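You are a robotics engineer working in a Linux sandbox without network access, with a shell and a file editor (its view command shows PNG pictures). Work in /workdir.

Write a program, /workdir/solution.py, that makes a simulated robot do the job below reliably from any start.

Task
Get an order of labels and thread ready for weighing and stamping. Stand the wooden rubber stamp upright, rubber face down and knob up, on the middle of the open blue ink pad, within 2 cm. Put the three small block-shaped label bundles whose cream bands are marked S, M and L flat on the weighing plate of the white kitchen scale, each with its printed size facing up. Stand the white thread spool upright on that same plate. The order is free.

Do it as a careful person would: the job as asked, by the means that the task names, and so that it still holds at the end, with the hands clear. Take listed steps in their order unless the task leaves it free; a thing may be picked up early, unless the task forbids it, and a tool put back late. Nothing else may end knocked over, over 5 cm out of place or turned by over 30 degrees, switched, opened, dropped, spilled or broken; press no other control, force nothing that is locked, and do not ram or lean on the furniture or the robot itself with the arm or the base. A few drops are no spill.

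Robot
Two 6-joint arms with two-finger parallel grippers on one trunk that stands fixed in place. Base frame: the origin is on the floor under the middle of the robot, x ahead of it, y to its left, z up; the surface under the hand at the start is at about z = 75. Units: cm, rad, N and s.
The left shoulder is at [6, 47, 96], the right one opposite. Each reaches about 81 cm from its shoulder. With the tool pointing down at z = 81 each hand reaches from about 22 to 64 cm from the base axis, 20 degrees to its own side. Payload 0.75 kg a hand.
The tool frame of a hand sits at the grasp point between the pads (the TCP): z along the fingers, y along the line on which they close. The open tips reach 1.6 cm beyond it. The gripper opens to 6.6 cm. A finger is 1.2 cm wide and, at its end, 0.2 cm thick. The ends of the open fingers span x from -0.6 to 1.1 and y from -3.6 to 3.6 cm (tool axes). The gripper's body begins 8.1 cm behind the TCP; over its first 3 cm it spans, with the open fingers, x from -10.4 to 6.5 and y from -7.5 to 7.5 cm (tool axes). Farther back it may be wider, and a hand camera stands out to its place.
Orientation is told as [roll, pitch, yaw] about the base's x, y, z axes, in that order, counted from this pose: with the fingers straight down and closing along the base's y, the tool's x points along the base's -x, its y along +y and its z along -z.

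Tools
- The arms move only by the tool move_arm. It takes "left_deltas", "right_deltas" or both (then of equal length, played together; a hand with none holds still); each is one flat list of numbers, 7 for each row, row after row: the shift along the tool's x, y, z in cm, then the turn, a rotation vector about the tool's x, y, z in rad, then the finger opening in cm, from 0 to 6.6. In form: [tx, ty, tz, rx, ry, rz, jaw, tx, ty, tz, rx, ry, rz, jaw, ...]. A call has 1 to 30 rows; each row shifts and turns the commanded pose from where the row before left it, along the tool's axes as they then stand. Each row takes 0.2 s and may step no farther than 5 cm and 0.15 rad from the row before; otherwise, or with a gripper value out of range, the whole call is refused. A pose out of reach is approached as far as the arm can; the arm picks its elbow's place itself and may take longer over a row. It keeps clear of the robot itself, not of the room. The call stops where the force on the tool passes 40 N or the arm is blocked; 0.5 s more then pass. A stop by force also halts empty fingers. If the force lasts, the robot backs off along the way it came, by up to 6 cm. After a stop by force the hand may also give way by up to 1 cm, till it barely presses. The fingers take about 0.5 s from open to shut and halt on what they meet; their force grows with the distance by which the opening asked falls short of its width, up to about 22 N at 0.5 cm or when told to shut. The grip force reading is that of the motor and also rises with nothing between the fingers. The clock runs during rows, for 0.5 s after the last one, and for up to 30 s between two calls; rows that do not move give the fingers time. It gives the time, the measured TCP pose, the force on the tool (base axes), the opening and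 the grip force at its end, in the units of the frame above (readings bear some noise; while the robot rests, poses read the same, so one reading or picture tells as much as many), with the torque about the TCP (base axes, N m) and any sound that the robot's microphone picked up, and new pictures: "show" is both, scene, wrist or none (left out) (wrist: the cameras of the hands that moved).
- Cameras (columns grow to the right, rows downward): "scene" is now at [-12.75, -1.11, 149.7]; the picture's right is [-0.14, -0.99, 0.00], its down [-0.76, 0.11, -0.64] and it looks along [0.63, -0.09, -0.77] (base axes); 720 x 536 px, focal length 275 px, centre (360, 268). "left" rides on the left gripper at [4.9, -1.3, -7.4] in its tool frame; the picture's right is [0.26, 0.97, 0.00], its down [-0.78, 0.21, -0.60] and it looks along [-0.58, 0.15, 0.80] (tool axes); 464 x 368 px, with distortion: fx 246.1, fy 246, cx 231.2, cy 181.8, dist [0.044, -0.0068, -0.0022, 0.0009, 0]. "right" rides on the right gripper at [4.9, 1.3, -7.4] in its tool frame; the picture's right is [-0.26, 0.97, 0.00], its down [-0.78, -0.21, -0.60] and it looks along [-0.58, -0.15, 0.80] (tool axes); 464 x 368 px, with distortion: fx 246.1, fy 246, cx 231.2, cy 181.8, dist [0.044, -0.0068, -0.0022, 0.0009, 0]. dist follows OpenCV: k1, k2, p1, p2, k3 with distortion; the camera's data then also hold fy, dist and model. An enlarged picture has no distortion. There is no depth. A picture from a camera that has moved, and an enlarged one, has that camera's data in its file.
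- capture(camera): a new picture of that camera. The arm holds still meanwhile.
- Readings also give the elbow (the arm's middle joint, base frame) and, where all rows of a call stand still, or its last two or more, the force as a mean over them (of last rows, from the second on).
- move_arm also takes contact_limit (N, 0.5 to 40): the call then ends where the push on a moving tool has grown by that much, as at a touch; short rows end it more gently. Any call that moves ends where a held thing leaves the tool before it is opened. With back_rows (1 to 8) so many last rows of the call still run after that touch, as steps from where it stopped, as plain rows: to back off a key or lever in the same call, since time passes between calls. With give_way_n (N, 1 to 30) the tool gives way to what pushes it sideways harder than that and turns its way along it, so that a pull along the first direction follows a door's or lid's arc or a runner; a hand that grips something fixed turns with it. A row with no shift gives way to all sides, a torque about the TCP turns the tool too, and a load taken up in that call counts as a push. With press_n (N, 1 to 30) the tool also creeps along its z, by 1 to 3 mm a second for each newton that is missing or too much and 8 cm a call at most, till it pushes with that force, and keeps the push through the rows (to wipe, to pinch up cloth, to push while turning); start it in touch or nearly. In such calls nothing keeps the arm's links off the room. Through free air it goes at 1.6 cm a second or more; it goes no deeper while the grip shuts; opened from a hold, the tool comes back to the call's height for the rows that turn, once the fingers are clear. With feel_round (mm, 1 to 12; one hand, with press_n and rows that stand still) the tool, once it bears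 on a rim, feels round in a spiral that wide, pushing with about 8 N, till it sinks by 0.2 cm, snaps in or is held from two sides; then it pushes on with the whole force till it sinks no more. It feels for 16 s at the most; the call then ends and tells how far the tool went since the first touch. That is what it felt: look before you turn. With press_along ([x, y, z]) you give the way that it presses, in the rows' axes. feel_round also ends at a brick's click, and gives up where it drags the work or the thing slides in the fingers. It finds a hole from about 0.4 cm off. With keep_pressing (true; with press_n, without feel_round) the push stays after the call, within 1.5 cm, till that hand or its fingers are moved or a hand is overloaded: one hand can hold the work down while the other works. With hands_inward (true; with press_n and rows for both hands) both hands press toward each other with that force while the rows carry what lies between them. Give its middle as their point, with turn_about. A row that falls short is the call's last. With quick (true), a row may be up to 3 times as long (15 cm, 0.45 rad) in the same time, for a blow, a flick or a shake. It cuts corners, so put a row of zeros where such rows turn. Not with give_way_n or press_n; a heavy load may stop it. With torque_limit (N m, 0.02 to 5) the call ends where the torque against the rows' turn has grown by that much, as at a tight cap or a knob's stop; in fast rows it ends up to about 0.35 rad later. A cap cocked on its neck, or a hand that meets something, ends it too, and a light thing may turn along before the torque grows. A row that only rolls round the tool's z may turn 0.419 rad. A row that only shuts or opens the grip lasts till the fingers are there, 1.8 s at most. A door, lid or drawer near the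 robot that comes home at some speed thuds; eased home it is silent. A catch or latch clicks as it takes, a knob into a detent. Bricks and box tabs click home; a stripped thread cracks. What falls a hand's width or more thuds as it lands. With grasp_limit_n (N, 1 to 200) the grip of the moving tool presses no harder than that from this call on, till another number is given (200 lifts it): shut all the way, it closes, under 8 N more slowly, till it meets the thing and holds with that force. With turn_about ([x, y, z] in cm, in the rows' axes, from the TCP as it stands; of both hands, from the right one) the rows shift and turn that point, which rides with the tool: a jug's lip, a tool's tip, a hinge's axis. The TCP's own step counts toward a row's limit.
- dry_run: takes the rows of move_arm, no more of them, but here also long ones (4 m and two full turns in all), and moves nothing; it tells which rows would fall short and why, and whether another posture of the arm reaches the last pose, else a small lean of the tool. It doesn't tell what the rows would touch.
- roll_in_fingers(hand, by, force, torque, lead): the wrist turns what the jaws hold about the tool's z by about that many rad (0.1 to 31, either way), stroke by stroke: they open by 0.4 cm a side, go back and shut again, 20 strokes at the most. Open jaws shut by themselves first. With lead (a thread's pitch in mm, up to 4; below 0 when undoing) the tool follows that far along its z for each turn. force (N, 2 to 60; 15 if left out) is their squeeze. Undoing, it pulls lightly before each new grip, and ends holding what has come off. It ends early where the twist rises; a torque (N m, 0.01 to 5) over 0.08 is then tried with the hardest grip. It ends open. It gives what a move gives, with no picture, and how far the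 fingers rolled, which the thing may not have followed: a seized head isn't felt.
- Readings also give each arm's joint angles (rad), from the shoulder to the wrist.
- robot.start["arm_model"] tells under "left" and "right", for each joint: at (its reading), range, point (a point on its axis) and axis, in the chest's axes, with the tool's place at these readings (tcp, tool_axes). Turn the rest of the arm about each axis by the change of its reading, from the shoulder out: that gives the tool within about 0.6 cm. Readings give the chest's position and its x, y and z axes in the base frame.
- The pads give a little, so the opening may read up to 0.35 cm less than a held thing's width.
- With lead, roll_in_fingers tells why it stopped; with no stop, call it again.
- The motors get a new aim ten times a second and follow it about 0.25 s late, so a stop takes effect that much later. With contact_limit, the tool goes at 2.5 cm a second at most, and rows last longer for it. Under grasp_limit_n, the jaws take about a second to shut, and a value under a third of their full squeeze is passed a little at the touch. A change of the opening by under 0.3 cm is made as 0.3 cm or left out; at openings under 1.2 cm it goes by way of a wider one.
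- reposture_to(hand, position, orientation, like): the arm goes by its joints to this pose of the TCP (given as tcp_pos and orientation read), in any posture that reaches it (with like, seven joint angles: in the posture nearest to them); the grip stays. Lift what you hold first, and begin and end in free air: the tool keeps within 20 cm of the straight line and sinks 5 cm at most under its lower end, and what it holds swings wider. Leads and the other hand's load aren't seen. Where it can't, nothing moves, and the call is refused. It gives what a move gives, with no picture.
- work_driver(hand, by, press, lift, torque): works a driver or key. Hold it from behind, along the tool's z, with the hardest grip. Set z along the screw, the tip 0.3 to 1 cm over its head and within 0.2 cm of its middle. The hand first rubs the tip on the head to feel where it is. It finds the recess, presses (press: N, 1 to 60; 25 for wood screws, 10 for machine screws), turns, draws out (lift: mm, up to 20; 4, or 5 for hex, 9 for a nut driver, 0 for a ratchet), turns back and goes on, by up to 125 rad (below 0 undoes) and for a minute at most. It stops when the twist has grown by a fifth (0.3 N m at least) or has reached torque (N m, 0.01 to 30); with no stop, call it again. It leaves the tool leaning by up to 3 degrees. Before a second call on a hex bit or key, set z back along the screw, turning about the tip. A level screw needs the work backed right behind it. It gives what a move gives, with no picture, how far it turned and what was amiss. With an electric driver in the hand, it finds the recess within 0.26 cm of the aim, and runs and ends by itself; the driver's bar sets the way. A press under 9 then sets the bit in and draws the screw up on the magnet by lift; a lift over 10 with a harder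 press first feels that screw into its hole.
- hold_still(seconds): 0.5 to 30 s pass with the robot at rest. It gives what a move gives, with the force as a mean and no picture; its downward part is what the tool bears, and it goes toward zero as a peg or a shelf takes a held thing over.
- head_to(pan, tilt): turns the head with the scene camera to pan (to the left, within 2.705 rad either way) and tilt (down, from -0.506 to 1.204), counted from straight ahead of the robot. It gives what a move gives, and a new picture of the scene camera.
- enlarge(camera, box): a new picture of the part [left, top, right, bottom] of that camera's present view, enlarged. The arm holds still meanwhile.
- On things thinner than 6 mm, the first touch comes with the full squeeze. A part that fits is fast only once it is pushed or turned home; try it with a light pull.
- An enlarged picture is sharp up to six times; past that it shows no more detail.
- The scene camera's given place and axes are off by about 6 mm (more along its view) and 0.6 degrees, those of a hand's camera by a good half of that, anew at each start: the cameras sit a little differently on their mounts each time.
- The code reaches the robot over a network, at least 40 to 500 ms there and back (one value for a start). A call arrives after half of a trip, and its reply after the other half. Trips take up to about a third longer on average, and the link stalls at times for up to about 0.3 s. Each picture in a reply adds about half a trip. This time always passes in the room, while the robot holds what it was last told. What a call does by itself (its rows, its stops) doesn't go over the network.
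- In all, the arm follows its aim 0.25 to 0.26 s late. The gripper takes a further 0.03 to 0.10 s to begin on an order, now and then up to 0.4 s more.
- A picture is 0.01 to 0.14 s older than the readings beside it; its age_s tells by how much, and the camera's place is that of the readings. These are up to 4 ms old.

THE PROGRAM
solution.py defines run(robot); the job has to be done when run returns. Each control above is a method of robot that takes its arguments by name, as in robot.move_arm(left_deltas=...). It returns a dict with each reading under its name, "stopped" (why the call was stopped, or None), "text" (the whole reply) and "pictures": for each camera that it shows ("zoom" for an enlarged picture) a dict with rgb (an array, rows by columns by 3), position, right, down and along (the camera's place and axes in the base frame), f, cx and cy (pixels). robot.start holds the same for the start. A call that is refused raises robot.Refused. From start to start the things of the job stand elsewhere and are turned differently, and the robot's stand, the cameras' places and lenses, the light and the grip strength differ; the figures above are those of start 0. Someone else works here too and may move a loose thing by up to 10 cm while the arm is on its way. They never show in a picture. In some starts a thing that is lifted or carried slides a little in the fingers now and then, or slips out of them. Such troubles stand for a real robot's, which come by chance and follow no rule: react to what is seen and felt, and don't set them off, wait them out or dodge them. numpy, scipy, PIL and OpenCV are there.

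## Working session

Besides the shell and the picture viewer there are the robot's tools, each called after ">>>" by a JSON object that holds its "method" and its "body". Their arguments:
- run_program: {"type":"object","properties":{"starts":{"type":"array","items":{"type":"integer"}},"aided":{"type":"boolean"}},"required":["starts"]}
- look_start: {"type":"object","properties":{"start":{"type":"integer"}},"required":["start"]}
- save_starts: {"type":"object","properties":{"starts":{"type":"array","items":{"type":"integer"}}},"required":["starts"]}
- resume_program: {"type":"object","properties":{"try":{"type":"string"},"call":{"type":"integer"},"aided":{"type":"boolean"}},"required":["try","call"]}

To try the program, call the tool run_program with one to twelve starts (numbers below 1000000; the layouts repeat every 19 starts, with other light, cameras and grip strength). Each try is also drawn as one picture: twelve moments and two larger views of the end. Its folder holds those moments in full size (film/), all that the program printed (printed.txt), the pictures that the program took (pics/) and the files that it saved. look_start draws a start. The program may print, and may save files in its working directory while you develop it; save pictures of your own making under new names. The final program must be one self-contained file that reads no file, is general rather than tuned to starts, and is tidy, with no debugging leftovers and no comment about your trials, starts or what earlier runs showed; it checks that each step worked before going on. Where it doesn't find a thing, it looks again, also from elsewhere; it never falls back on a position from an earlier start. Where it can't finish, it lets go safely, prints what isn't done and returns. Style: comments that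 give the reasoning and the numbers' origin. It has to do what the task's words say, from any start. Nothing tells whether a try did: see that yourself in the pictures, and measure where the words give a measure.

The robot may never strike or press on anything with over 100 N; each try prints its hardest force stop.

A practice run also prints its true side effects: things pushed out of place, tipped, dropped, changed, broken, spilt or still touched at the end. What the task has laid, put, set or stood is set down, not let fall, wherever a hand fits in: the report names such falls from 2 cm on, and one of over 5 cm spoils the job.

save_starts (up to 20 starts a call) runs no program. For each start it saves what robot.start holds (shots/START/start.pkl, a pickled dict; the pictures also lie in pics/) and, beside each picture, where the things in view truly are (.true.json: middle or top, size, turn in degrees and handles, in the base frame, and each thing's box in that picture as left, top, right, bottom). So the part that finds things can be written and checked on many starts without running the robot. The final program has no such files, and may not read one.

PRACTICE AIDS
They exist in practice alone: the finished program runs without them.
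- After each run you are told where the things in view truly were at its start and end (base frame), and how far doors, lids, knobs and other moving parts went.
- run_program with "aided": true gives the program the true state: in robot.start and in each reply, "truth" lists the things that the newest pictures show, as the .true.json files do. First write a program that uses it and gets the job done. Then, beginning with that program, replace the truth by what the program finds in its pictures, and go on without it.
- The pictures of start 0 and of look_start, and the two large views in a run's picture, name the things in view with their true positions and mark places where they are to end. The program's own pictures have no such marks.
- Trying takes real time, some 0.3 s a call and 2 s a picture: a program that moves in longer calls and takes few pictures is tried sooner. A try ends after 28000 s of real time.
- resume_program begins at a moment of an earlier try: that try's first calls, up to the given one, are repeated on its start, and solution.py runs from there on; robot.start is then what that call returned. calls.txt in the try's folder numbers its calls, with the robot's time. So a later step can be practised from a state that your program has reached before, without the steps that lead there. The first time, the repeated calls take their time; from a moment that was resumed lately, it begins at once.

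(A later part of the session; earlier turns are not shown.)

>>> {"method": "run_program", "body": {"starts": [15,16,17,18,19,20,27,31,22,23], "aided": true}}

```text
start 15: the program ran to its end; ended at 277 s after 179 calls; force stops 0; side effects: none; picture: runs/014_start15/film.png
truly, at the start (base frame, cm): rubber stamp middle [44.2, 8.8, 78.9], turned 0.0 degrees; ink pad middle [35.9, 24.1, 75.6], turned 152.0 degrees; label bundle middle [39.0, -27.4, 75.7], turned -135.0 degrees; kitchen scale pan top [45.8, -5.0, 76.8], turned -90.0 degrees; label bundle middle [27.5, -13.8, 75.7], turned -82.0 degrees; label bundle middle [30.2, -24.0, 75.7], turned 57.0 degrees; thread spool middle [47.8, 19.7, 77.1], turned -94.0 degrees; kitchen scale tare button middle [35.4, -10.5, 76.9], slid to -0.0 (shut 0.0, open 0.2); kitchen scale middle [44.0, -5.0, 75.9], turned -90.0 degrees; size label middle [58.1, -23.5, 74.9], turned -16.0 degrees; size label middle [58.1, -17.4, 74.9], turned 26.0 degrees; size label middle [58.6, -20.4, 74.9], turned 21.0 degrees; size label middle [58.2, -26.5, 74.9], turned 0.0 degrees; size label middle [58.7, -14.5, 74.9], turned 19.0 degrees; size label middle [58.8, -29.5, 74.9], turned 20.0 degrees; size label middle [62.5, -20.4, 74.9], turned -2.0 degrees
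truly, at the end (base frame, cm): rubber stamp middle [36.4, 23.9, 80.0], turned -17.0 degrees; ink pad middle [35.9, 24.1, 75.6], turned 152.0 degrees; label bundle middle [41.7, -8.8, 77.5], turned -90.0 degrees; kitchen scale pan top [45.8, -5.0, 76.8], turned -90.0 degrees; label bundle middle [42.1, -1.2, 77.5], turned -90.0 degrees; label bundle middle [47.6, -8.9, 77.5], turned 45.0 degrees; thread spool middle [50.8, -1.4, 78.9], turned -47.0 degrees; pen middle [63.7, 38.0, 75.3], turned 14.0 degrees
truly, parts that move: kitchen scale tare button slides from 0 (shut) to 2 (open) mm: -0 at the start, -0 to -0 on the way, -0 at the end
trouble: bundle M is not where it was
done

start 16: the program ran to its end; ended at 314 s after 169 calls; force stops 0; side effects: none; picture: runs/014_start16/film.png
truly, at the start (base frame, cm): rubber stamp middle [44.6, 5.3, 78.9], turned 0.0 degrees; ink pad middle [48.2, 17.1, 75.6], turned -9.0 degrees; label bundle middle [43.6, -30.2, 75.7], turned 91.0 degrees; kitchen scale pan top [45.8, -10.0, 76.8], turned -90.0 degrees; label bundle middle [36.3, -36.0, 75.7], turned 53.0 degrees; label bundle middle [34.2, -23.8, 75.7], turned 10.0 degrees; thread spool middle [33.2, 20.1, 77.1], turned 131.0 degrees; kitchen scale tare button middle [35.4, -15.5, 76.9], slid to -0.0 (shut 0.0, open 0.2); kitchen scale middle [44.0, -10.0, 75.9], turned -90.0 degrees; size label middle [58.1, -22.5, 74.9], turned 26.0 degrees; size label middle [58.7, -19.5, 74.9], turned 19.0 degrees; size label middle [58.6, -25.4, 74.9], turned 21.0 degrees; size label middle [58.1, -28.5, 74.9], turned -16.0 degrees; size label middle [58.2, -31.5, 74.9], turned 0.0 degrees; size label middle [58.8, -34.5, 74.9], turned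 20.0 degrees; size label middle [62.6, -22.4, 74.9], turned -32.0 degrees
truly, at the end (base frame, cm): rubber stamp middle [47.8, 17.1, 80.0], turned 3.0 degrees; ink pad middle [48.2, 17.1, 75.6], turned -9.0 degrees; label bundle middle [41.7, -13.9, 77.5], turned 90.0 degrees; kitchen scale pan top [45.8, -10.0, 76.8], turned -90.0 degrees; label bundle middle [47.8, -13.9, 77.5], turned 45.0 degrees; label bundle middle [42.0, -5.9, 77.5], turned 90.0 degrees; thread spool middle [49.1, -5.9, 78.9], turned -154.0 degrees; kitchen scale tare button middle [35.4, -15.5, 76.9], slid to -0.0 (shut 0.0, open 0.2)
truly, parts that move: kitchen scale tare button slides from 0 (shut) to 2 (open) mm: -0 at the start, -0 to -0 on the way, -0 at the end
done

start 17: the program ran to its end; ended at 276 s after 187 calls; force stops 1, the hardest at 42 N; side effects: none; picture: runs/014_start17/film.png
truly, at the start (base frame, cm): rubber stamp middle [43.2, 2.5, 78.9], turned 0.0 degrees; ink pad middle [52.1, 27.9, 75.6], turned 166.0 degrees; label bundle middle [55.3, -28.2, 75.7], turned -140.0 degrees; kitchen scale pan top [50.8, -10.0, 76.8], turned -90.0 degrees; label bundle middle [35.9, -30.8, 75.7], turned 47.0 degrees; label bundle middle [37.7, -23.9, 75.7], turned -14.0 degrees; thread spool middle [41.3, 18.9, 77.1], turned 144.0 degrees; kitchen scale tare button middle [40.4, -15.5, 76.9], slid to -0.0 (shut 0.0, open 0.2); kitchen scale middle [49.0, -10.0, 75.9], turned -90.0 degrees; size label middle [63.1, -22.5, 74.9], turned 26.0 degrees; size label middle [63.7, -19.5, 74.9], turned 19.0 degrees; size label middle [63.6, -25.4, 74.9], turned 21.0 degrees; size label middle [63.1, -28.5, 74.9], turned -16.0 degrees; size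 label middle [63.2, -31.5, 74.9], turned 0.0 degrees; size label middle [67.6, -22.4, 74.9], turned -32.0 degrees; size label middle [68.0, -19.5, 74.9], turned -20.0 degrees
truly, at the end (base frame, cm): rubber stamp middle [52.3, 27.6, 80.0], turned -2.0 degrees; ink pad middle [52.1, 27.9, 75.6], turned 166.0 degrees; label bundle middle [45.9, -13.7, 77.5], turned -89.0 degrees; kitchen scale pan top [50.7, -10.0, 76.8], turned -90.0 degrees; label bundle middle [46.2, -6.0, 77.5], turned -91.0 degrees; label bundle middle [53.0, -13.3, 77.5], turned 30.0 degrees; thread spool middle [50.6, -6.5, 78.9], turned 69.0 degrees; kitchen scale tare button middle [40.3, -15.5, 76.9], slid to -0.0 (shut 0.0, open 0.2)
truly, parts that move: kitchen scale tare button slides from 0 (shut) to 2 (open) mm: -0 at the start, -0 to -0 on the way, -0 at the end
trouble: the right arm stopped: stopped in row 1 (right hand): the force on the tool passed its limit at 42 N (the readings are from after the stop); the commanded pose is now the measured one
done

start 18: the program ran to its end; ended at 268 s after 174 calls; force stops 0; side effects: none; picture: runs/014_start18/film.png
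truly, at the start (base frame, cm): rubber stamp middle [40.9, 17.7, 78.9], turned 0.0 degrees; ink pad middle [45.9, 30.0, 75.6], turned -175.0 degrees; label bundle middle [50.5, -32.8, 75.7], turned -142.0 degrees; kitchen scale pan top [45.8, -10.0, 76.8], turned -90.0 degrees; label bundle middle [34.2, -34.8, 75.7], turned -52.0 degrees; label bundle middle [41.2, -23.1, 75.7], turned -128.0 degrees; thread spool middle [47.6, 14.4, 77.1], turned 95.0 degrees; kitchen scale tare button middle [35.4, -15.5, 76.9], slid to -0.0 (shut 0.0, open 0.2); kitchen scale middle [44.0, -10.0, 75.9], turned -90.0 degrees; notebook middle [63.5, 22.3, 75.4], turned -158.0 degrees; marker middle [65.6, 29.5, 75.9], turned -70.0 degrees; size label middle [58.1, -28.5, 74.9], turned -16.0 degrees; size label middle [58.2, -31.5, 74.9], turned 0.0 degrees; size label middle [58.6, -25.4, 74.9], turned 21.0 degrees; size label middle [58.1, -22.5, 74.9], turned 26.0 degrees; pen middle [63.7, 33.0, 75.3], turned 14.0 degrees
truly, at the end (base frame, cm): rubber stamp middle [46.4, 29.8, 80.0], turned 3.0 degrees; ink pad middle [45.9, 30.0, 75.6], turned -175.0 degrees; label bundle middle [41.8, -13.7, 77.5], turned -90.0 degrees; kitchen scale pan top [45.8, -10.0, 76.8], turned -90.0 degrees; label bundle middle [47.9, -14.0, 77.5], turned -45.0 degrees; label bundle middle [41.9, -6.0, 77.5], turned -90.0 degrees; thread spool middle [49.5, -6.6, 78.9], turned 36.0 degrees; kitchen scale tare button middle [35.4, -15.5, 76.9], slid to -0.0 (shut 0.0, open 0.2); size label middle [58.8, -34.5, 74.9], turned 20.0 degrees; size label middle [58.1, -28.5, 74.9], turned -16.0 degrees
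truly, parts that move: kitchen scale tare button slides from 0 (shut) to 2 (open) mm: -0 at the start, -0 to -0 on the way, -0 at the end
done

start 19: the program ran to its end; ended at 316 s after 174 calls; force stops 0; side effects: none; picture: runs/014_start19/film.png
truly, at the start (base frame, cm): rubber stamp middle [43.7, 13.8, 78.9], turned 0.0 degrees; ink pad middle [40.0, 23.5, 75.6], turned 129.0 degrees; label bundle middle [44.9, -20.8, 75.7], turned 15.0 degrees; kitchen scale pan top [40.8, -5.0, 76.8], turned -90.0 degrees; label bundle middle [36.2, -19.1, 75.7], turned 143.0 degrees; label bundle middle [26.7, -20.2, 75.7], turned 40.0 degrees; thread spool middle [30.7, 14.4, 77.1], turned 78.0 degrees; kitchen scale tare button middle [30.4, -10.5, 76.9], slid to -0.0 (shut 0.0, open 0.2); kitchen scale middle [39.0, -5.0, 75.9], turned -90.0 degrees; notebook middle [58.5, 27.3, 75.4], turned -158.0 degrees; size label middle [53.1, -17.5, 74.9], turned 26.0 degrees; size label middle [53.7, -14.5, 74.9], turned 19.0 degrees; size label middle [53.6, -20.4, 74.9], turned 21.0 degrees; size label middle [53.1, -23.5, 74.9], turned -16.0 degrees; marker middle [60.6, 34.5, 75.9], turned -70.0 degrees; size label middle [53.2, -26.5, 74.9], turned 0.0 degrees
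truly, at the end (base frame, cm): rubber stamp middle [40.2, 23.4, 80.0], turned -41.0 degrees; ink pad middle [40.0, 23.5, 75.6], turned 129.0 degrees; label bundle middle [38.7, -9.0, 77.5], turned -1.0 degrees; kitchen scale pan top [40.8, -5.0, 76.8], turned -90.0 degrees; label bundle middle [37.1, -0.8, 77.5], turned 89.0 degrees; label bundle middle [44.9, -7.0, 77.5], turned 61.0 degrees; thread spool middle [44.5, -1.3, 78.9], turned 17.0 degrees; pen middle [58.7, 38.0, 75.3], turned 14.0 degrees; size label middle [53.1, -23.5, 74.9], turned -16.0 degrees; marker middle [60.6, 34.5, 75.9], turned -70.0 degrees; kitchen scale tare button middle [30.4, -10.5, 76.9], slid to -0.0 (shut 0.0, open 0.2); size label middle [53.6, -20.4, 74.9], turned 21.0 degrees; notebook middle [58.5, 27.3, 75.4], turned -158.0 degrees; S and M label tub middle [66.2, 46.5, 79.0], turned -93.0 degrees
truly, parts that move: kitchen scale tare button slides from 0 (shut) to 2 (open) mm: -0 at the start, -0 to -0 on the way, -0 at the end
trouble: bundle S is not where it was
done

start 20: the program ran to its end; ended at 298 s after 179 calls; force stops 0; side effects: none; picture: runs/014_start20/film.png
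truly, at the start (base frame, cm): rubber stamp middle [49.9, 3.7, 78.9], turned 0.0 degrees; ink pad middle [42.1, 20.6, 75.6], turned -5.0 degrees; label bundle middle [40.6, -28.9, 75.7], turned -113.0 degrees; kitchen scale pan top [50.8, -10.0, 76.8], turned -90.0 degrees; label bundle middle [35.0, -23.4, 75.7], turned -97.0 degrees; label bundle middle [52.7, -35.7, 75.7], turned 71.0 degrees; thread spool middle [51.8, 9.3, 77.1], turned 3.0 degrees; kitchen scale tare button middle [40.4, -15.5, 76.9], slid to -0.0 (shut 0.0, open 0.2); kitchen scale middle [49.0, -10.0, 75.9], turned -90.0 degrees; pink rag middle [62.0, 70.7, 75.2], its own corners [[58.3, 75.8, 75.0], [57.9, 65.6, 75.1], [61.8, 63.6, 75.4], [68.6, 75.8, 75.4]], 75% lying open; size label middle [63.1, -28.5, 74.9], turned -16.0 degrees; size label middle [63.1, -22.5, 74.9], turned 26.0 degrees; size label middle [63.6, -25.4, 74.9], turned 21.0 degrees; size label middle [63.2, -31.5, 74.9], turned 0.0 degrees; size label middle [63.7, -19.5, 74.9], turned 19.0 degrees; size label middle [63.8, -34.5, 74.9], turned 20.0 degrees
truly, at the end (base frame, cm): rubber stamp middle [42.2, 20.6, 80.0], turned -12.0 degrees; ink pad middle [42.1, 20.6, 75.6], turned -5.0 degrees; label bundle middle [47.0, -13.8, 77.5], turned -90.0 degrees; kitchen scale pan top [50.8, -10.0, 76.8], turned -90.0 degrees; label bundle middle [53.2, -14.0, 77.5], turned -151.0 degrees; label bundle middle [47.5, -5.8, 77.5], turned 90.0 degrees; thread spool middle [54.8, -6.0, 78.9], turned -56.0 degrees; kitchen scale tare button middle [40.4, -15.5, 76.9], slid to -0.0 (shut 0.0, open 0.2)
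truly, parts that move: kitchen scale tare button slides from 0 (shut) to 2 (open) mm: -0 at the start, -0 to -0 on the way, -0 at the end
trouble: bundle S is not where it was
done

start 27: the program ran to its end; ended at 280 s after 173 calls; force stops 0; side effects: none; picture: runs/014_start27/film.png
truly, at the start (base frame, cm): rubber stamp middle [37.3, 15.6, 78.9], turned 0.0 degrees; ink pad middle [35.5, 29.0, 75.6], turned 160.0 degrees; label bundle middle [44.2, -29.6, 75.7], turned 155.0 degrees; kitchen scale pan top [40.8, -10.0, 76.8], turned -90.0 degrees; label bundle middle [27.2, -29.1, 75.7], turned -11.0 degrees; label bundle middle [27.9, -35.1, 75.7], turned -126.0 degrees; thread spool middle [24.5, 20.5, 77.1], turned 164.0 degrees; kitchen scale tare button middle [30.4, -15.5, 76.9], slid to -0.0 (shut 0.0, open 0.2); size label middle [53.1, -28.5, 74.9], turned -16.0 degrees; size label middle [53.1, -22.4, 74.9], turned 26.0 degrees; size label middle [53.6, -25.4, 74.9], turned 21.0 degrees; size label middle [53.2, -31.5, 74.9], turned 0.0 degrees; kitchen scale middle [39.0, -10.0, 75.9], turned -90.0 degrees; size label middle [53.7, -19.5, 74.9], turned 19.0 degrees; size label middle [53.8, -34.5, 74.9], turned 20.0 degrees; size label middle [57.5, -25.4, 74.9], turned -2.0 degrees
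truly, at the end (base frame, cm): rubber stamp middle [35.9, 28.9, 80.0], turned -9.0 degrees; ink pad middle [35.5, 29.0, 75.6], turned 160.0 degrees; label bundle middle [38.6, -14.1, 77.5], turned -180.0 degrees; kitchen scale pan top [40.8, -10.0, 76.8], turned -90.0 degrees; label bundle middle [45.1, -13.8, 77.5], turned -90.0 degrees; label bundle middle [36.9, -6.1, 77.5], turned -90.0 degrees; thread spool middle [42.2, -6.1, 78.9], turned -109.0 degrees; kitchen scale tare button middle [30.4, -15.5, 76.9], slid to -0.0 (shut 0.0, open 0.2); pen middle [58.7, 33.0, 75.3], turned 14.0 degrees; size label middle [53.6, -25.4, 74.9], turned 21.0 degrees; pink rag middle [52.0, 70.7, 75.2], its own corners [[48.3, 75.8, 75.0], [47.9, 65.6, 75.1], [51.8, 63.6, 75.4], [58.6, 75.8, 75.4]], 75% lying open; marker middle [60.6, 29.5, 75.9], turned -70.0 degrees; size label middle [53.1, -22.4, 74.9], turned 26.0 degrees; sorting tray middle [57.5, -27.0, 75.3], turned -90.0 degrees; S and M label tub middle [66.1, 41.5, 79.0], turned -93.0 degrees; size label middle [57.5, -25.4, 74.9], turned -2.0 degrees
truly, parts that move: kitchen scale tare button slides from 0 (shut) to 2 (open) mm: -0 at the start, -0 to -0 on the way, -0 at the end
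done

start 31: the program ran to its end; ended at 280 s after 168 calls; force stops 0; side effects: none; picture: runs/014_start31/film.png
truly, at the start (base frame, cm): rubber stamp middle [48.7, 2.9, 78.9], turned 0.0 degrees; ink pad middle [37.2, 18.4, 75.6], turned -80.0 degrees; label bundle middle [46.4, -34.8, 75.7], turned 128.0 degrees; kitchen scale pan top [45.8, -10.0, 76.8], turned -90.0 degrees; label bundle middle [39.9, -25.4, 75.7], turned 119.0 degrees; label bundle middle [34.3, -23.4, 75.7], turned 85.0 degrees; thread spool middle [27.8, 9.1, 77.1], turned -90.0 degrees; kitchen scale middle [44.0, -10.0, 75.9], turned -90.0 degrees; kitchen scale tare button middle [35.4, -15.5, 76.9], slid to -0.0 (shut 0.0, open 0.2); size label middle [58.1, -22.5, 74.9], turned 26.0 degrees; size label middle [58.1, -28.5, 74.9], turned -16.0 degrees; size label middle [58.6, -25.4, 74.9], turned 21.0 degrees; size label middle [58.2, -31.5, 74.9], turned 0.0 degrees; size label middle [58.7, -19.5, 74.9], turned 19.0 degrees; size label middle [58.8, -34.5, 74.9], turned 20.0 degrees; size label middle [62.5, -25.4, 74.9], turned -2.0 degrees
truly, at the end (base frame, cm): rubber stamp middle [37.7, 18.1, 80.0], turned -69.0 degrees; ink pad middle [37.2, 18.4, 75.6], turned -80.0 degrees; label bundle middle [43.9, -13.8, 77.5], turned 166.0 degrees; kitchen scale pan top [45.8, -9.9, 76.8], turned -90.0 degrees; label bundle middle [41.9, -5.7, 77.5], turned 90.0 degrees; label bundle middle [49.6, -9.6, 77.5], turned 60.0 degrees; thread spool middle [45.9, -5.7, 78.9], turned -178.0 degrees; kitchen scale tare button middle [35.4, -15.4, 76.9], slid to -0.0 (shut 0.0, open 0.2); size label middle [58.1, -28.5, 74.9], turned -16.0 degrees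; pen middle [63.7, 33.0, 75.3], turned 14.0 degrees
truly, parts that move: kitchen scale tare button slides from 0 (shut) to 2 (open) mm: -0 at the start, -0 to -0 on the way, -0 at the end
done

start 22: the program ran to its end; ended at 266 s after 166 calls; force stops 0; side effects: none; picture: runs/014_start22/film.png
truly, at the start (base frame, cm): rubber stamp middle [43.8, 16.8, 78.9], turned 0.0 degrees; ink pad middle [45.0, 39.9, 75.6], turned -65.0 degrees; label bundle middle [33.3, -18.9, 75.7], turned 101.0 degrees; kitchen scale pan top [45.8, 0.0, 76.8], turned -90.0 degrees; label bundle middle [40.2, -16.6, 75.7], turned -149.0 degrees; label bundle middle [44.6, -22.4, 75.7], turned -151.0 degrees; thread spool middle [31.5, 11.8, 77.1], turned -167.0 degrees; kitchen scale tare button middle [35.4, -5.5, 76.9], slid to -0.0 (shut 0.0, open 0.2); kitchen scale middle [44.0, 0.0, 75.9], turned -90.0 degrees; size label middle [58.1, -12.5, 74.9], turned 26.0 degrees; size label middle [58.1, -18.5, 74.9], turned -16.0 degrees; size label middle [58.6, -15.4, 74.9], turned 21.0 degrees; size label middle [58.7, -9.5, 74.9], turned 19.0 degrees; size label middle [58.2, -21.5, 74.9], turned 0.0 degrees; size label middle [58.8, -24.5, 74.9], turned 20.0 degrees; size label middle [62.5, -15.4, 74.9], turned -2.0 degrees
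truly, at the end (base frame, cm): rubber stamp middle [45.8, 39.7, 80.0], turned -53.0 degrees; ink pad middle [45.0, 39.9, 75.6], turned -65.0 degrees; label bundle middle [41.3, -4.2, 77.5], turned 90.0 degrees; kitchen scale pan top [45.4, -0.1, 76.8], turned -91.0 degrees; label bundle middle [47.9, -4.0, 77.5], turned -134.0 degrees; label bundle middle [41.2, 1.7, 77.5], turned -90.0 degrees; thread spool middle [45.9, 3.8, 78.9], turned -166.0 degrees; pen middle [63.7, 43.0, 75.3], turned 14.0 degrees; marker middle [65.6, 39.5, 75.9], turned -70.0 degrees
truly, parts that move: kitchen scale tare button slides from 0 (shut) to 2 (open) mm: -0 at the start, -0 to -0 on the way, -0 at the end
done

start 23: the program ran to its end; ended at 273 s after 170 calls; force stops 0; side effects: none; picture: runs/014_start23/film.png
truly, at the start (base frame, cm): rubber stamp middle [40.0, 19.3, 78.9], turned 0.0 degrees; ink pad middle [48.4, 38.4, 75.6], turned -174.0 degrees; label bundle middle [54.2, -23.7, 75.7], turned -30.0 degrees; kitchen scale pan top [50.8, 0.0, 76.8], turned -90.0 degrees; label bundle middle [43.6, -17.1, 75.7], turned 80.0 degrees; label bundle middle [37.2, -29.8, 75.7], turned -135.0 degrees; thread spool middle [47.2, 29.0, 77.1], turned -163.0 degrees; kitchen scale tare button middle [40.4, -5.5, 76.9], slid to -0.0 (shut 0.0, open 0.2); kitchen scale middle [49.0, 0.0, 75.9], turned -90.0 degrees; notebook middle [68.5, 32.3, 75.4], turned -158.0 degrees
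truly, at the end (base frame, cm): rubber stamp middle [48.4, 38.3, 80.0], turned 5.0 degrees; ink pad middle [48.4, 38.4, 75.6], turned -174.0 degrees; label bundle middle [48.7, -3.9, 77.5], turned 30.0 degrees; kitchen scale pan top [50.8, 0.0, 76.8], turned -90.0 degrees; label bundle middle [46.8, 2.3, 77.5], turned 60.0 degrees; label bundle middle [55.2, -3.8, 77.5], turned -91.0 degrees; thread spool middle [53.0, 3.8, 78.9], turned 137.0 degrees
truly, parts that move: kitchen scale tare button slides from 0 (shut) to 2 (open) mm: -0 at the start, -0 to -0 on the way, -0 at the end
done
```

```bash
cd /workdir; ls; ls work work/src runs | head -100; wc -l work/src/*
```

```text
pics
runs
shots
solution.py
start0
work
runs:
002_start0
003_start0
003_start1
003_start13
003_start4
004_start8
005_start0
006_start0
007_start1
007_start2
007_start3
007_start4
007_start5
007_start6
007_start7
007_start8
008_start8
009_start8
010_start8
011_start8
012_start8
013_start1
013_start10
013_start11
013_start12
013_start14
013_start3
013_start8
013_start9
014_start15
014_start16
014_start17
014_start18
014_start19
014_start20
014_start22
014_start23
014_start27
014_start31

work:
a.png
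b.png
build.sh
data.py
dev.py
ed.py
err.pkl
err.py
err2.py
fr.py
inhand.py
m1.py
m2.py
mont.py
mount.pkl
plan_test.py
poseerr.py
probe_lib.py
rec.py
scenes0.png
scenes1.png
scenes2.png
sol.py
src
summ.py
t1.py
t2.py
t3.py
t4.py
t5.py
true_poses.pkl
x1.py

work/src:
10_base.py
20_shapes.py
30_view.py
40_arm.py
50_find.py
60_plan.py
70_job.py
   86 work/src/10_base.py
  215 work/src/20_shapes.py
  209 work/src/30_view.py
  274 work/src/40_arm.py
  167 work/src/50_find.py
  166 work/src/60_plan.py
  276 work/src/70_job.py
 1393 total
```

```bash
cd /workdir; cat work/src/10_base.py work/src/20_shapes.py work/src/30_view.py
```

```text
"""Stand the stamp on the ink pad; put bundles S, M and L and the spool on the scale.

The program goes round one loop: look at the table with the head camera, choose a
thing that is not yet where it belongs, move it, look again.  It ends when a look
shows everything in place.  So a thing that was shifted, has slipped or fell over
needs no special bookkeeping: the next look finds it as it lies.

Units are cm, rad and N.  A pose is a 4 x 4 matrix into the robot's base frame.
"""
import itertools
import math
from collections import namedtuple

import cv2
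import numpy as np
from scipy.interpolate import PchipInterpolator
from scipy.spatial.transform import Rotation

TABLE = 75.0                       # height of the table top (robot's description)
DEG = math.pi / 180
X, Y, Z = np.eye(3)


class Trouble(Exception):
    """A step did not work; the arm withdraws and the table is looked at anew."""


# ---------------------------------------------------------------- poses

def pose_at(place=(0, 0, 0), axes=np.eye(3)):
    pose = np.eye(4)
    pose[:3, :3], pose[:3, 3] = axes, place
    return pose


def turn(vector):
    """The matrix of a rotation vector."""
    return cv2.Rodrigues(np.asarray(vector, float))[0]


def turn_vector(axes):
    return Rotation.from_matrix(axes).as_rotvec()


def apply(pose, points):
    """Points of a pose's own frame in the base frame; pose may be a stack of poses."""
    if pose.ndim > 2:
        return np.asarray(points) @ pose[:, :3, :3].swapaxes(1, 2) + pose[:, None, :3, 3]
    return np.asarray(points) @ pose[:3, :3].T + pose[:3, 3]


def inverse(pose):
    return pose_at(-pose[:3, :3].T @ pose[:3, 3], pose[:3, :3].T)


def shifted(pose, by):
    moved = pose.copy()
    moved[..., :3, 3] += by
    return moved


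def turned(pose, vector):
    """Turned on the spot, about an axis of the base frame."""
    return pose_at(pose[:3, 3], turn(vector) @ pose[:3, :3])


def backed(pose, by):
    """A tool's pose, drawn back along its fingers."""
    return shifted(pose, -by * pose[..., :3, 2])


def unit(vectors):
    return vectors / (np.linalg.norm(vectors, axis=-1, keepdims=True) + 1e-9)


def distance(a, b):
    """Between two poses, along the table."""
    return np.linalg.norm(a[..., :2, 3] - b[..., :2, 3], axis=-1)


def angle_between(a, b):
    return np.arccos(np.clip(((a[..., :3, :3] * b[..., :3, :3]).sum((-1, -2)) - 1) / 2, -1, 1))


def grid(xs, ys, zs):
    return np.array(list(itertools.product(xs, ys, zs)), float)


# ---------------------------------------------------------------- the things' shapes

# A way to take a thing: the fingers open to opening, and their tips go depth past the point.
Grip = namedtuple("Grip", "point closing width opening depth effort")


class Shape:
    """A solid of boxes and a turned part, with the edges that a camera sees of it.

    Its origin is the middle of its bounding box; z is up when it stands properly.
    """

    def __init__(self, size):
        self.size = np.array(size, float)
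        self.radius = float(np.linalg.norm(self.size)) / 2
        self.boxes, self.profile = [], None
        self.lines = np.zeros((0, 6))          # creases and print: point, direction
        self.skin = np.zeros((0, 2, 6))        # curved surface: neighbouring (point, normal) pairs
        self.hull = np.zeros((0, 3))           # outermost points, to keep clear of other things
        self.spacing = self.radius / 16        # of the edge points
        self.grips = []
        self.rests = []                        # (axes, period of yaw) of the ways it can lie
        self.paint = None                      # tells whether the colours in a view fit

    def add_line(self, corners, closed=False):
        corners = np.array(corners, float)
        if closed:
            corners = np.vstack([corners, corners[:1]])
        steps = np.diff(corners, axis=0)
        run = np.r_[0, np.cumsum(np.linalg.norm(steps, axis=1))]
        count = max(2, round(run[-1] / self.spacing))
        at = (np.arange(count) + 0.5) * run[-1] / count
        leg = np.searchsorted(run, at) - 1
        way = unit(steps[leg])
        self.lines = np.vstack([self.lines, np.c_[corners[leg] + way * (at - run[leg])[:, None], way]])

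    def add_rectangle(self, middle, length, width):
        self.add_line(middle + np.array([[1, 1, 0], [-1, 1, 0], [-1, -1, 0], [1, -1, 0]])
                      * [length / 2, width / 2, 0], closed=True)

    def add_circle(self, middle, radius):
        self.add_line(middle + radius * compass(60), closed=True)

    def add_skin(self, strips):
        strips = np.array(strips)
        pairs = np.stack([strips[:, :-1], strips[:, 1:]], axis=2)
        self.skin = np.vstack([self.skin, pairs.reshape(-1, 2, 6)])

    def add_box(self, middle, size, rounding=0.0, corner=0.0):
        """Sharp edges show as lines; rounded ones only where they bound the outline."""
        middle, half = np.array(middle, float), np.array(size) / 2
        self.boxes.append((middle, half - 0.3 * np.array([corner, corner, 0]) - 0.3 * rounding))
        self.hull = np.vstack([self.hull, middle + half * grid((-1, 0, 1), (-1, 1), (-1, 1))])
        for along, sv, sw in itertools.product(range(3), (-1, 1), (-1, 1)):
            u, v, w = np.roll(np.eye(3), -along, axis=0)
            edge = middle + (sv * v + sw * w) * (half - rounding)
            reach = half[along] - max(rounding, corner)
            if not rounding:
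                self.add_line([edge - reach * u, edge + reach * u])
            elif reach > 0:
                arc = np.linspace(0, math.pi / 2, 4)
                normals = np.outer(np.cos(arc), sv * v) + np.outer(np.sin(arc), sw * w)
                self.add_skin([np.c_[edge + t * u + rounding * normals, normals]
                               for t in np.linspace(-reach, reach, 2 + round(2 * reach / self.spacing))])

    def add_turned(self, heights, radii):
        """A body of revolution about z through these points of its profile."""
        curve = PchipInterpolator(heights, radii)
        z = np.linspace(heights[0], heights[-1], 200)
        self.profile = (z, curve(z))
        self.hull = np.vstack([self.hull] + [r * compass(8) + h * Z for h, r in zip(heights, radii)])
        run = np.r_[0, np.cumsum(np.hypot(np.diff(z), np.diff(curve(z))))]
        out = compass(40)[np.r_[:40, 0]]
        rings = np.array([np.c_[curve(height) * out + height * Z, unit(out - curve(height, 1) * Z)]
                          for height in np.interp(np.arange(0.1, run[-1], self.spacing), run, z)])
        self.add_skin(rings)
        self.add_skin(rings.swapaxes(0, 1))

    def contains(self, points, skin=0.04):
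        inside = np.zeros(points.shape[:-1], bool)
        for middle, half in self.boxes:
            inside |= (np.abs(points - middle) < half - skin).all(-1)
        if self.profile is not None:
            radius = np.interp(points[..., 2], *self.profile, left=0, right=0)
            inside |= np.hypot(points[..., 0], points[..., 1]) < radius - skin
        return inside

    def edges(self, pose, eye):
        """Points and directions, in the base frame, of the edges seen from eye."""
        eye = apply(inverse(pose), eye)
        # A curved surface has its outline where it turns from facing the eye to facing away.
        facing = ((eye - self.skin[..., :3]) * self.skin[..., 3:]).sum(-1)
        turning = facing[:, 0] * facing[:, 1] < 0
        share = np.abs(facing[turning, ::-1]) / np.abs(facing[turning]).sum(1, keepdims=True)
        outline = (self.skin[turning] * share[..., None]).sum(1)
        outline[:, 3:] = unit(np.cross(outline[:, 3:], eye - outline[:, :3]))
        _, spread = np.unique(np.floor(outline[:, :3] / self.spacing) @ [1e4, 1e2, 1], return_index=True)
        edges = np.vstack([self.lines, outline[spread]])
        steps = 0.12 * 1.4 ** np.arange(13)                          # up to 7 cm toward the eye
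        rays = edges[:, None, :3] + unit(eye - edges[:, :3])[:, None] * steps[:, None]
        edges = edges[~self.contains(rays).any(1)]
        return apply(pose, edges[:, :3]), edges[:, 3:] @ pose[:3, :3].T

    def is_round(self, pose):
        """Whether it looks the same at every yaw."""
        return not self.boxes and abs(pose[2, 2]) > 0.97

    def resting(self, place, floor, axes):
        """Its pose when it lies at place, turned like this, on a surface of this height."""
        return pose_at([place[0], place[1], floor - (self.hull @ axes[2]).min()], axes)

    def poses(self, place, floor, rests, step):
        """Its poses at place for these ways of lying, in steps of yaw."""
        return [self.resting(place, floor, turn(yaw * DEG * Z) @ axes)
                for axes, period in rests for yaw in range(0, period, step)]


def compass(count):
    """Level unit vectors, evenly spread."""
    a = np.arange(count) * 2 * math.pi / count
    return np.c_[np.cos(a), np.sin(a), 0 * a]


# Exposure and colour cast vary, so the colour tests are loose: they only have to
# tell the things from clutter whose edges happen to fit.

def is_white(r, g, b):
    return min(r, g, b) > max(70, 0.6 * max(r, g, b))


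def is_blue(r, g, b):
    return b > 1.25 * max(r, g) + 5


def is_wooden(r, g, b):
    return r > 1.25 * b + 10 and r > g > max(b, 0.5 * r)


def bundle_paint(colour):
    band = colour(grid((-0.9, -0.6, 0.6, 0.9), (-0.7, 0, 0.7), (-0.3, 0.3)))
    ends = [colour(grid((x,), (-0.7, 0, 0.7), (-0.3, 0.3))) for x in (-2.1, 2.1)]
    return is_white(*band) and band.sum() > 1.5 * min(end.sum() for end in ends)


# All sizes below are the things' own, as measured on enlarged pictures of them.

def make_bundle():
    """x is its length; the size is printed on the z side of the band."""
    shape = Shape([4.8, 2.24, 1.36])
    shape.add_box([0, 0, 0], shape.size)
    for x in (-BAND / 2, BAND / 2):
        shape.add_line(np.array([[0, 1, 1], [0, -1, 1], [0, -1, -1], [0, 1, -1]]) * shape.size / 2
                       + x * X, closed=True)
    # Taken lengthwise it leaves the open fingers only 0.9 cm a side, hence the effort.
    shape.grips = [Grip(0 * Z, axis, width, min(width + 2.6, 6.6), 0.35, effort)
                   for axis, width, effort in zip((X, Y, Z), shape.size, (2.5, 0.0, 0.0))]
    shape.rests = [(np.eye(3), 180), (turn(90 * DEG * X), 180), (turn(90 * DEG * Y), 180)]
    shape.paint = bundle_paint
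    return shape


def make_spool():
    shape = Shape([2.8, 2.8, 4.3])
    shape.add_turned([-2.15, -1.86, -1.85, 1.85, 1.86, 2.15], [1.4, 1.4, 1.25, 1.25, 1.4, 1.4])
    for end in (-1, 1):
        shape.add_circle(2.15 * end * Z, 1.4)
        shape.add_circle(1.86 * end * Z, 1.4)
        shape.add_circle(2.15 * end * Z, 0.35)
    shape.grips = [Grip(0 * Z, axis, 2.5, 6.2, 0.9, 0.0) for axis in compass(24)[:12]]
    shape.rests = [(np.eye(3), 1), (turn(90 * DEG * X), 180)]
    shape.paint = lambda colour: is_white(*colour(grid((-0.7, 0.7), (-0.7, 0.7), (-1.5, 0, 1.5))))
    return shape


def make_stamp():
    shape = Shape([6.2, 3.2, 7.8])
    shape.add_box([0, 0, -2.92], [6.2, 3.2, 1.44], rounding=0.3)     # the block over the rubber
    shape.add_turned([-2.2, -0.7, 1.3, 2.2, 3.0, 3.5, 3.9], [0.97, 0.75, 1.4, 1.6, 1.4, 0.85, 0.0])
    shape.hull = np.vstack([shape.hull, grid((-2.9, 0, 2.9), (-1.4, 1.4), (-3.9,))])
    shape.grips = [Grip(2.2 * Z, axis, 3.2, 6.6, 1.1, 0.0) for axis in compass(24)[:12]]     # the knob
    # Toppled over its short side, the knob lies 1.5 cm lower than the block's middle, 4.7 cm away.
    shape.rests = [(np.eye(3), 180), (turn(90 * DEG * X), 360), (turn(108 * DEG * Y), 360)]
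    shape.paint = lambda colour: is_wooden(*colour(np.vstack([grid((-0.7, 0.7), (-0.7, 0.7), (1.5, 2.7)),
                                                              grid((-2, 2), (0,), (-2.8,))])))
    return shape


def make_pad():
    shape = Shape([11.0, 7.2, 1.15])
    shape.add_box([0, 0, -0.1], [11.0, 7.2, 0.95], rounding=0.2)
    shape.add_rectangle(0.55 * Z, *FELT)
    shape.rests = [(np.eye(3), 180)]
    shape.paint = lambda colour: is_blue(*colour(grid((-4.3, -3.5, 0, 3.5, 4.3), (-2.5, 0, 2.5), (0.5,))))
    return shape


def make_scale():
    """x points from the display to the back."""
    shape = Shape([22.0, 17.0, 1.8])
    shape.add_box([0, 0, 0.65], [22.0, 17.0, 0.5], rounding=0.24, corner=2.2)
    shape.add_rectangle([-8.5, 0, 0.9], 2.4, 6.0)                    # the display
    shape.add_circle([-8.6, -5.5, 1.1], 0.88)                        # the tare button
    shape.hull = np.vstack([shape.hull, -0.9 * Z])                   # its foot is hidden under the top
    shape.rests = [(np.eye(3), 360)]
    shape.paint = lambda colour: is_white(*colour(grid((-6, -2, 2, 6, 10), (-7, -3, 3, 7), (0.9,))))
    return shape


BAND = 2.56                        # length of a bundle's cream band
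FELT = (9.8, 6.0)                  # the inked area of the pad
PLATE_MIDDLE = np.array([1.8, 0, 0.9])     # the weighing area on the scale, behind the display
PLATE_HALF = np.array([7.0, 7.3])
BUNDLE, SPOOL, STAMP, PAD, SCALE = make_bundle(), make_spool(), make_stamp(), make_pad(), make_scale()

# ---------------------------------------------------------------- fitting shapes to pictures

SURE = 0.5                             # true fits agree by 0.6 to 0.9, false ones seldom by 0.5
ON_FLOOR = [1, 1, 0, 0, 0, 0.2]        # a fit's freedom when the thing lies on a surface of known height
AFLOAT = [2, 2, 2, 0, 0, 0.2]          # and when its distance from the camera is in doubt


def edge_tensor(rgb):
    """Per pixel, the colour gradient's products xx, xy, yy.

    The root of the brightness makes edges in the dark count like those in the light.
    """
    image = cv2.GaussianBlur(np.sqrt(rgb.astype(np.float32) / 255), (0, 0), 0.8)
    gx = cv2.Sobel(image, cv2.CV_32F, 1, 0, scale=1 / 8)
    gy = cv2.Sobel(image, cv2.CV_32F, 0, 1, scale=1 / 8)
    return np.dstack([(gx * gx).mean(2), (gx * gy).mean(2), (gy * gy).mean(2)])


def edge_strength(tensor, nx, ny):
    """How much steeper the picture is along the normal (nx, ny) than across it."""
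    along = tensor[..., 0] * nx * nx + 2 * tensor[..., 1] * nx * ny + tensor[..., 2] * ny * ny
    across = tensor[..., 0] + tensor[..., 2] - along
    return np.maximum(np.sqrt(np.abs(along)) - 2 * np.sqrt(np.abs(across)), 0)


def saturated(strength):
    """0 to 1, so that faint and glaring edges count alike; 0.008 is twice the cameras' grain."""
    return strength ** 2 / (strength ** 2 + 0.008 ** 2)


def sample(image, pixels):
    grid = pixels.astype(np.float32).reshape(-1, pixels.shape[-2], 2)
    values = cv2.remap(image, grid[..., 0], grid[..., 1], cv2.INTER_LINEAR)
    return values.reshape(pixels.shape[:-1] + image.shape[2:])


class View:
    """A picture without distortion, and where it was taken from."""

    def __init__(self, picture):
        self.rgb = np.ascontiguousarray(picture["rgb"], np.uint8)
        self.f = float(picture["f"])
        self.centre = np.array([picture["cx"], picture["cy"]]) - 0.5
        self.clear = np.ones(self.rgb.shape[:2], np.uint8)       # 1 where nothing is known to hide things
        if "dist" in picture:
            lens = np.array([[self.f, 0, self.centre[0]], [0, self.f, self.centre[1]], [0, 0, 1]])
            self.rgb, self.clear = (cv2.undistort(image, lens, np.array(picture["dist"], float))
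                                    for image in (self.rgb, self.clear))
        self.clear = cv2.erode(self.clear, np.ones((7, 7)), borderValue=0)
        axes = np.array([picture["right"], picture["down"], picture["along"]]).T
        self.pose = pose_at(picture["position"], Rotation.from_matrix(axes).as_matrix())
        self.tensor = edge_tensor(self.rgb)
        self.burnt = cv2.erode(np.uint8(self.rgb.min(2) > 245), np.ones((5, 5)))

    @property
    def eye(self):
        return self.pose[:3, 3]

    def local(self, points):
        return (np.asarray(points) - self.eye) @ self.pose[:3, :3]

    def project(self, points):
        local = self.local(points)
        return local[..., :2] / np.maximum(local[..., 2:], 0.1) * self.f + self.centre

    def at_height(self, pixel, z):
        ray = self.pose[:3, :3] @ np.r_[(np.asarray(pixel) - self.centre) / self.f, 1]
        return self.eye + ray * (z - self.eye[2]) / min(ray[2], -1e-3)

    def pixels_per_cm(self, point):
        return self.f / max(self.local(point)[2], 1.0)

    def frames(self, point):
        return self.local(point)[2] > 5 and (np.abs(self.project(point) - self.centre) < self.rgb.shape[1::-1]
                                             * np.array(0.55)).all()

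    def shows(self, points):
        return sample(self.clear, self.project(np.atleast_2d(points))) > 0

    def hide(self, points, grow=2):
        """Mark the convex outline of these points as blocked."""
        hull = cv2.convexHull(np.clip(self.project(points), -5000, 5000).astype(np.int32))
        cv2.fillConvexPoly(self.clear, hull, 0)
        cv2.polylines(self.clear, [hull], True, 0, 2 * grow)

    def paint_fits(self, shape, pose):
        def colour(points):
            points = apply(pose, points)
            seen = self.shows(points)
            return np.median(sample(self.rgb, self.project(points))[seen if seen.any() else ~seen], axis=0)
        return shape.paint(colour)

    def is_plain(self, place, radius):
        """Whether a round patch of the table is all of one colour, so that nothing lies there."""
        points = place + np.vstack([r * compass(24) for r in np.arange(0.5, radius, 0.5)])
        colours = np.sqrt(sample(self.rgb, self.project(points)) / 255)
        return self.shows(points).all() and np.abs(colours - np.median(colours, axis=0)).max() < 0.2

    def outline(self, parts):
        """The edges of (shape, pose) parts that are in view: points, pixels, pixel normals."""
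        points, ways = map(np.vstack, zip(*(shape.edges(pose, self.eye) for shape, pose in parts)))
        pixels = self.project(points)
        along = unit(self.project(points + 0.05 * ways) - pixels)
        return points, pixels, np.c_[-along[:, 1], along[:, 0]]

    def match(self, parts, reach):
        """Seek each edge point up to reach pixels along its normal.

        Returns the points in view, their normals, offsets to the edge and its clearness.
        """
        points, pixels, normals = self.outline(parts)
        seen = sample(self.clear, pixels) > 0 if len(points) else np.zeros(0, bool)
        points, pixels, normals = points[seen], pixels[seen], normals[seen]
        if not len(points):
            return points, normals, np.zeros(0), np.zeros(0)
        steps = np.arange(-reach - 1, reach + 2)
        probes = pixels[:, None] + normals[:, None] * steps[:, None]
        strength = edge_strength(sample(self.tensor, probes), normals[:, :1], normals[:, 1:])
        before, here, after = strength[:, :-2], strength[:, 1:-1], strength[:, 2:]
        peaks = here * (here >= before) * (here > after) * sample(self.clear, probes[:, 1:-1])
        merit = (saturated(peaks) + 4 * peaks) * np.exp(-0.7 * (steps[1:-1] / reach) ** 2)
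        best = np.arange(len(points)), merit.argmax(1)
        bend = np.minimum(before[best] + after[best] - 2 * here[best], -1e-6)
        offsets = steps[1:-1][best[1]] + np.clip((before[best] - after[best]) / (2 * bend), -0.5, 0.5)
        return points, normals, offsets, saturated(peaks[best])

    def refine(self, parts, pivot, freedom, reaches, start=np.zeros(6)):
        """The rigid motion that lays the parts' edges on the picture's (Gauss-Newton).

        freedom: how far the parts may plausibly be off in x, y, z and about x, y, z at pivot.
        """
        def motion():
            return pose_at(pivot + state[:3], turn(state[3:])) @ pose_at(-pivot)

        state = np.array(start, float)
        stiffness = np.diag(1 / np.maximum(freedom, 1e-4) ** 2)
        for reach in reaches:
            points, normals, offsets, clearness = self.match([(s, motion() @ p) for s, p in parts], reach)
            if len(points) < 8:
                break
            local = self.local(points)
            slant = -(normals * local[:, :2]).sum(1) / local[:, 2]
            pull = (np.c_[normals, slant] * self.f / local[:, 2:]) @ self.pose[:3, :3].T
            rows = np.c_[pull, np.cross(points - pivot - state[:3], pull)]
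            step = np.zeros(6)
            for _ in range(3):
                # Neighbouring points share their errors, so each counts as 2 pixels off.
                weights = clearness / (1 + ((offsets - rows @ step) / (0.35 * reach)) ** 2) ** 2 / 4
                step = np.linalg.solve(rows.T * weights @ rows + stiffness,
                                       rows.T * weights @ offsets - stiffness @ state)
            state += step
        return motion()

    def agreement(self, shape, pose):
        """The share of the shape's edges, of those that could show, that the picture has too."""
        points, _, offsets, clearness = self.match([(shape, pose)], 2)
        if not len(points):
            return 0.0
        # Where the picture is burnt out, the white spool's edges are lost against the white scale.
        showing = len(points) - (shape is SPOOL) * np.count_nonzero(sample(self.burnt, self.project(points)))
        in_all = len(shape.edges(pose, self.eye)[0])
        return float((clearness * np.exp(-(offsets / 2) ** 2)).sum() / max(showing, 0.5 * in_all))

    def candidates(self, shape, poses, window, keep):
        """Slide each pose up to window cm over the picture; return the keep best results.

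        The picture is shrunk till the shape's radius is 24 pixels: there 10 degrees of
        turn move its corners by no more than the 2 pixels to which edges are widened.
        """
        middle = poses[0][:3, 3]
        shrink = min(24 / (shape.radius * self.pixels_per_cm(middle)), 1.0)
        play = max(2, round(window * self.pixels_per_cm(middle) * shrink))
        half = play + 48
        corner = self.project(middle) - half / shrink
        warp = np.c_[np.eye(2), -corner] * shrink
        smooth = cv2.GaussianBlur(self.rgb, (0, 0), 0.4 / shrink)
        tensor = edge_tensor(cv2.warpAffine(smooth, warp, (2 * half, 2 * half), borderMode=cv2.BORDER_REPLICATE))
        blocked = cv2.warpAffine(self.clear, warp, (2 * half, 2 * half)) == 0
        maps = []
        for a in np.arange(12) * math.pi / 12:
            response = saturated(edge_strength(tensor, math.cos(a), math.sin(a)) / 1.5)
            response[blocked] = 0.25                                  # neither for nor against
            maps.append(cv2.GaussianBlur(cv2.dilate(response, np.ones((2, 2))), (0, 0), 0.9))
        found = []
        for pose in poses:
            _, pixels, normals = self.outline([(shape, pose)])
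            cells = np.clip(np.rint((pixels - corner) * shrink + 0.5).astype(int), play, 2 * half - play - 1)
            bins = np.rint(np.arctan2(normals[:, 1], normals[:, 0]) * 12 / math.pi).astype(int) % 12
            total = sum(maps[b][v - play:v + play + 1, u - play:u + play + 1]
                        for (u, v), b in zip(cells[::2], bins[::2])) / len(cells[::2])
            for _ in range(2):
                _, merit, _, (u, v) = cv2.minMaxLoc(total)
                place = self.at_height(self.project(pose[:3, 3]) + (np.array([u, v]) - play) / shrink, pose[2, 3])
                found.append((merit, pose_at(place, pose[:3, :3])))
                cv2.circle(total, (u, v), 12, 0, -1)
        return [pose for _, pose in sorted(found, key=lambda item: -item[0])[:keep]]

    def fit(self, shape, pose, freedom):
        """The best pose near this one; it may be off by a twelfth of the shape's radius."""
        first = max(6, round(shape.radius * self.pixels_per_cm(pose[:3, 3]) / 12))
        return self.refine([(shape, pose)], pose[:3, 3], freedom, (first, first * 2 // 3, 4, 3, 2, 2)) @ pose

    def locate(self, shape, pose, window, freedom):
        """(agreement, pose) of the best fit within window cm and 20 degrees; of equals, the nearest."""
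        poses = [turned(pose, yaw * DEG * Z) for yaw in ((0,) if shape.is_round(pose) else (0, -7, 7, -14, 14))]
        fits = [self.fit(shape, start, freedom) for start in [pose, *self.candidates(shape, poses, window, 4)]]
        return max(((self.agreement(shape, fit), fit) for fit in fits),
                   key=lambda item: item[0] - 0.03 * distance(item[1], pose))
```

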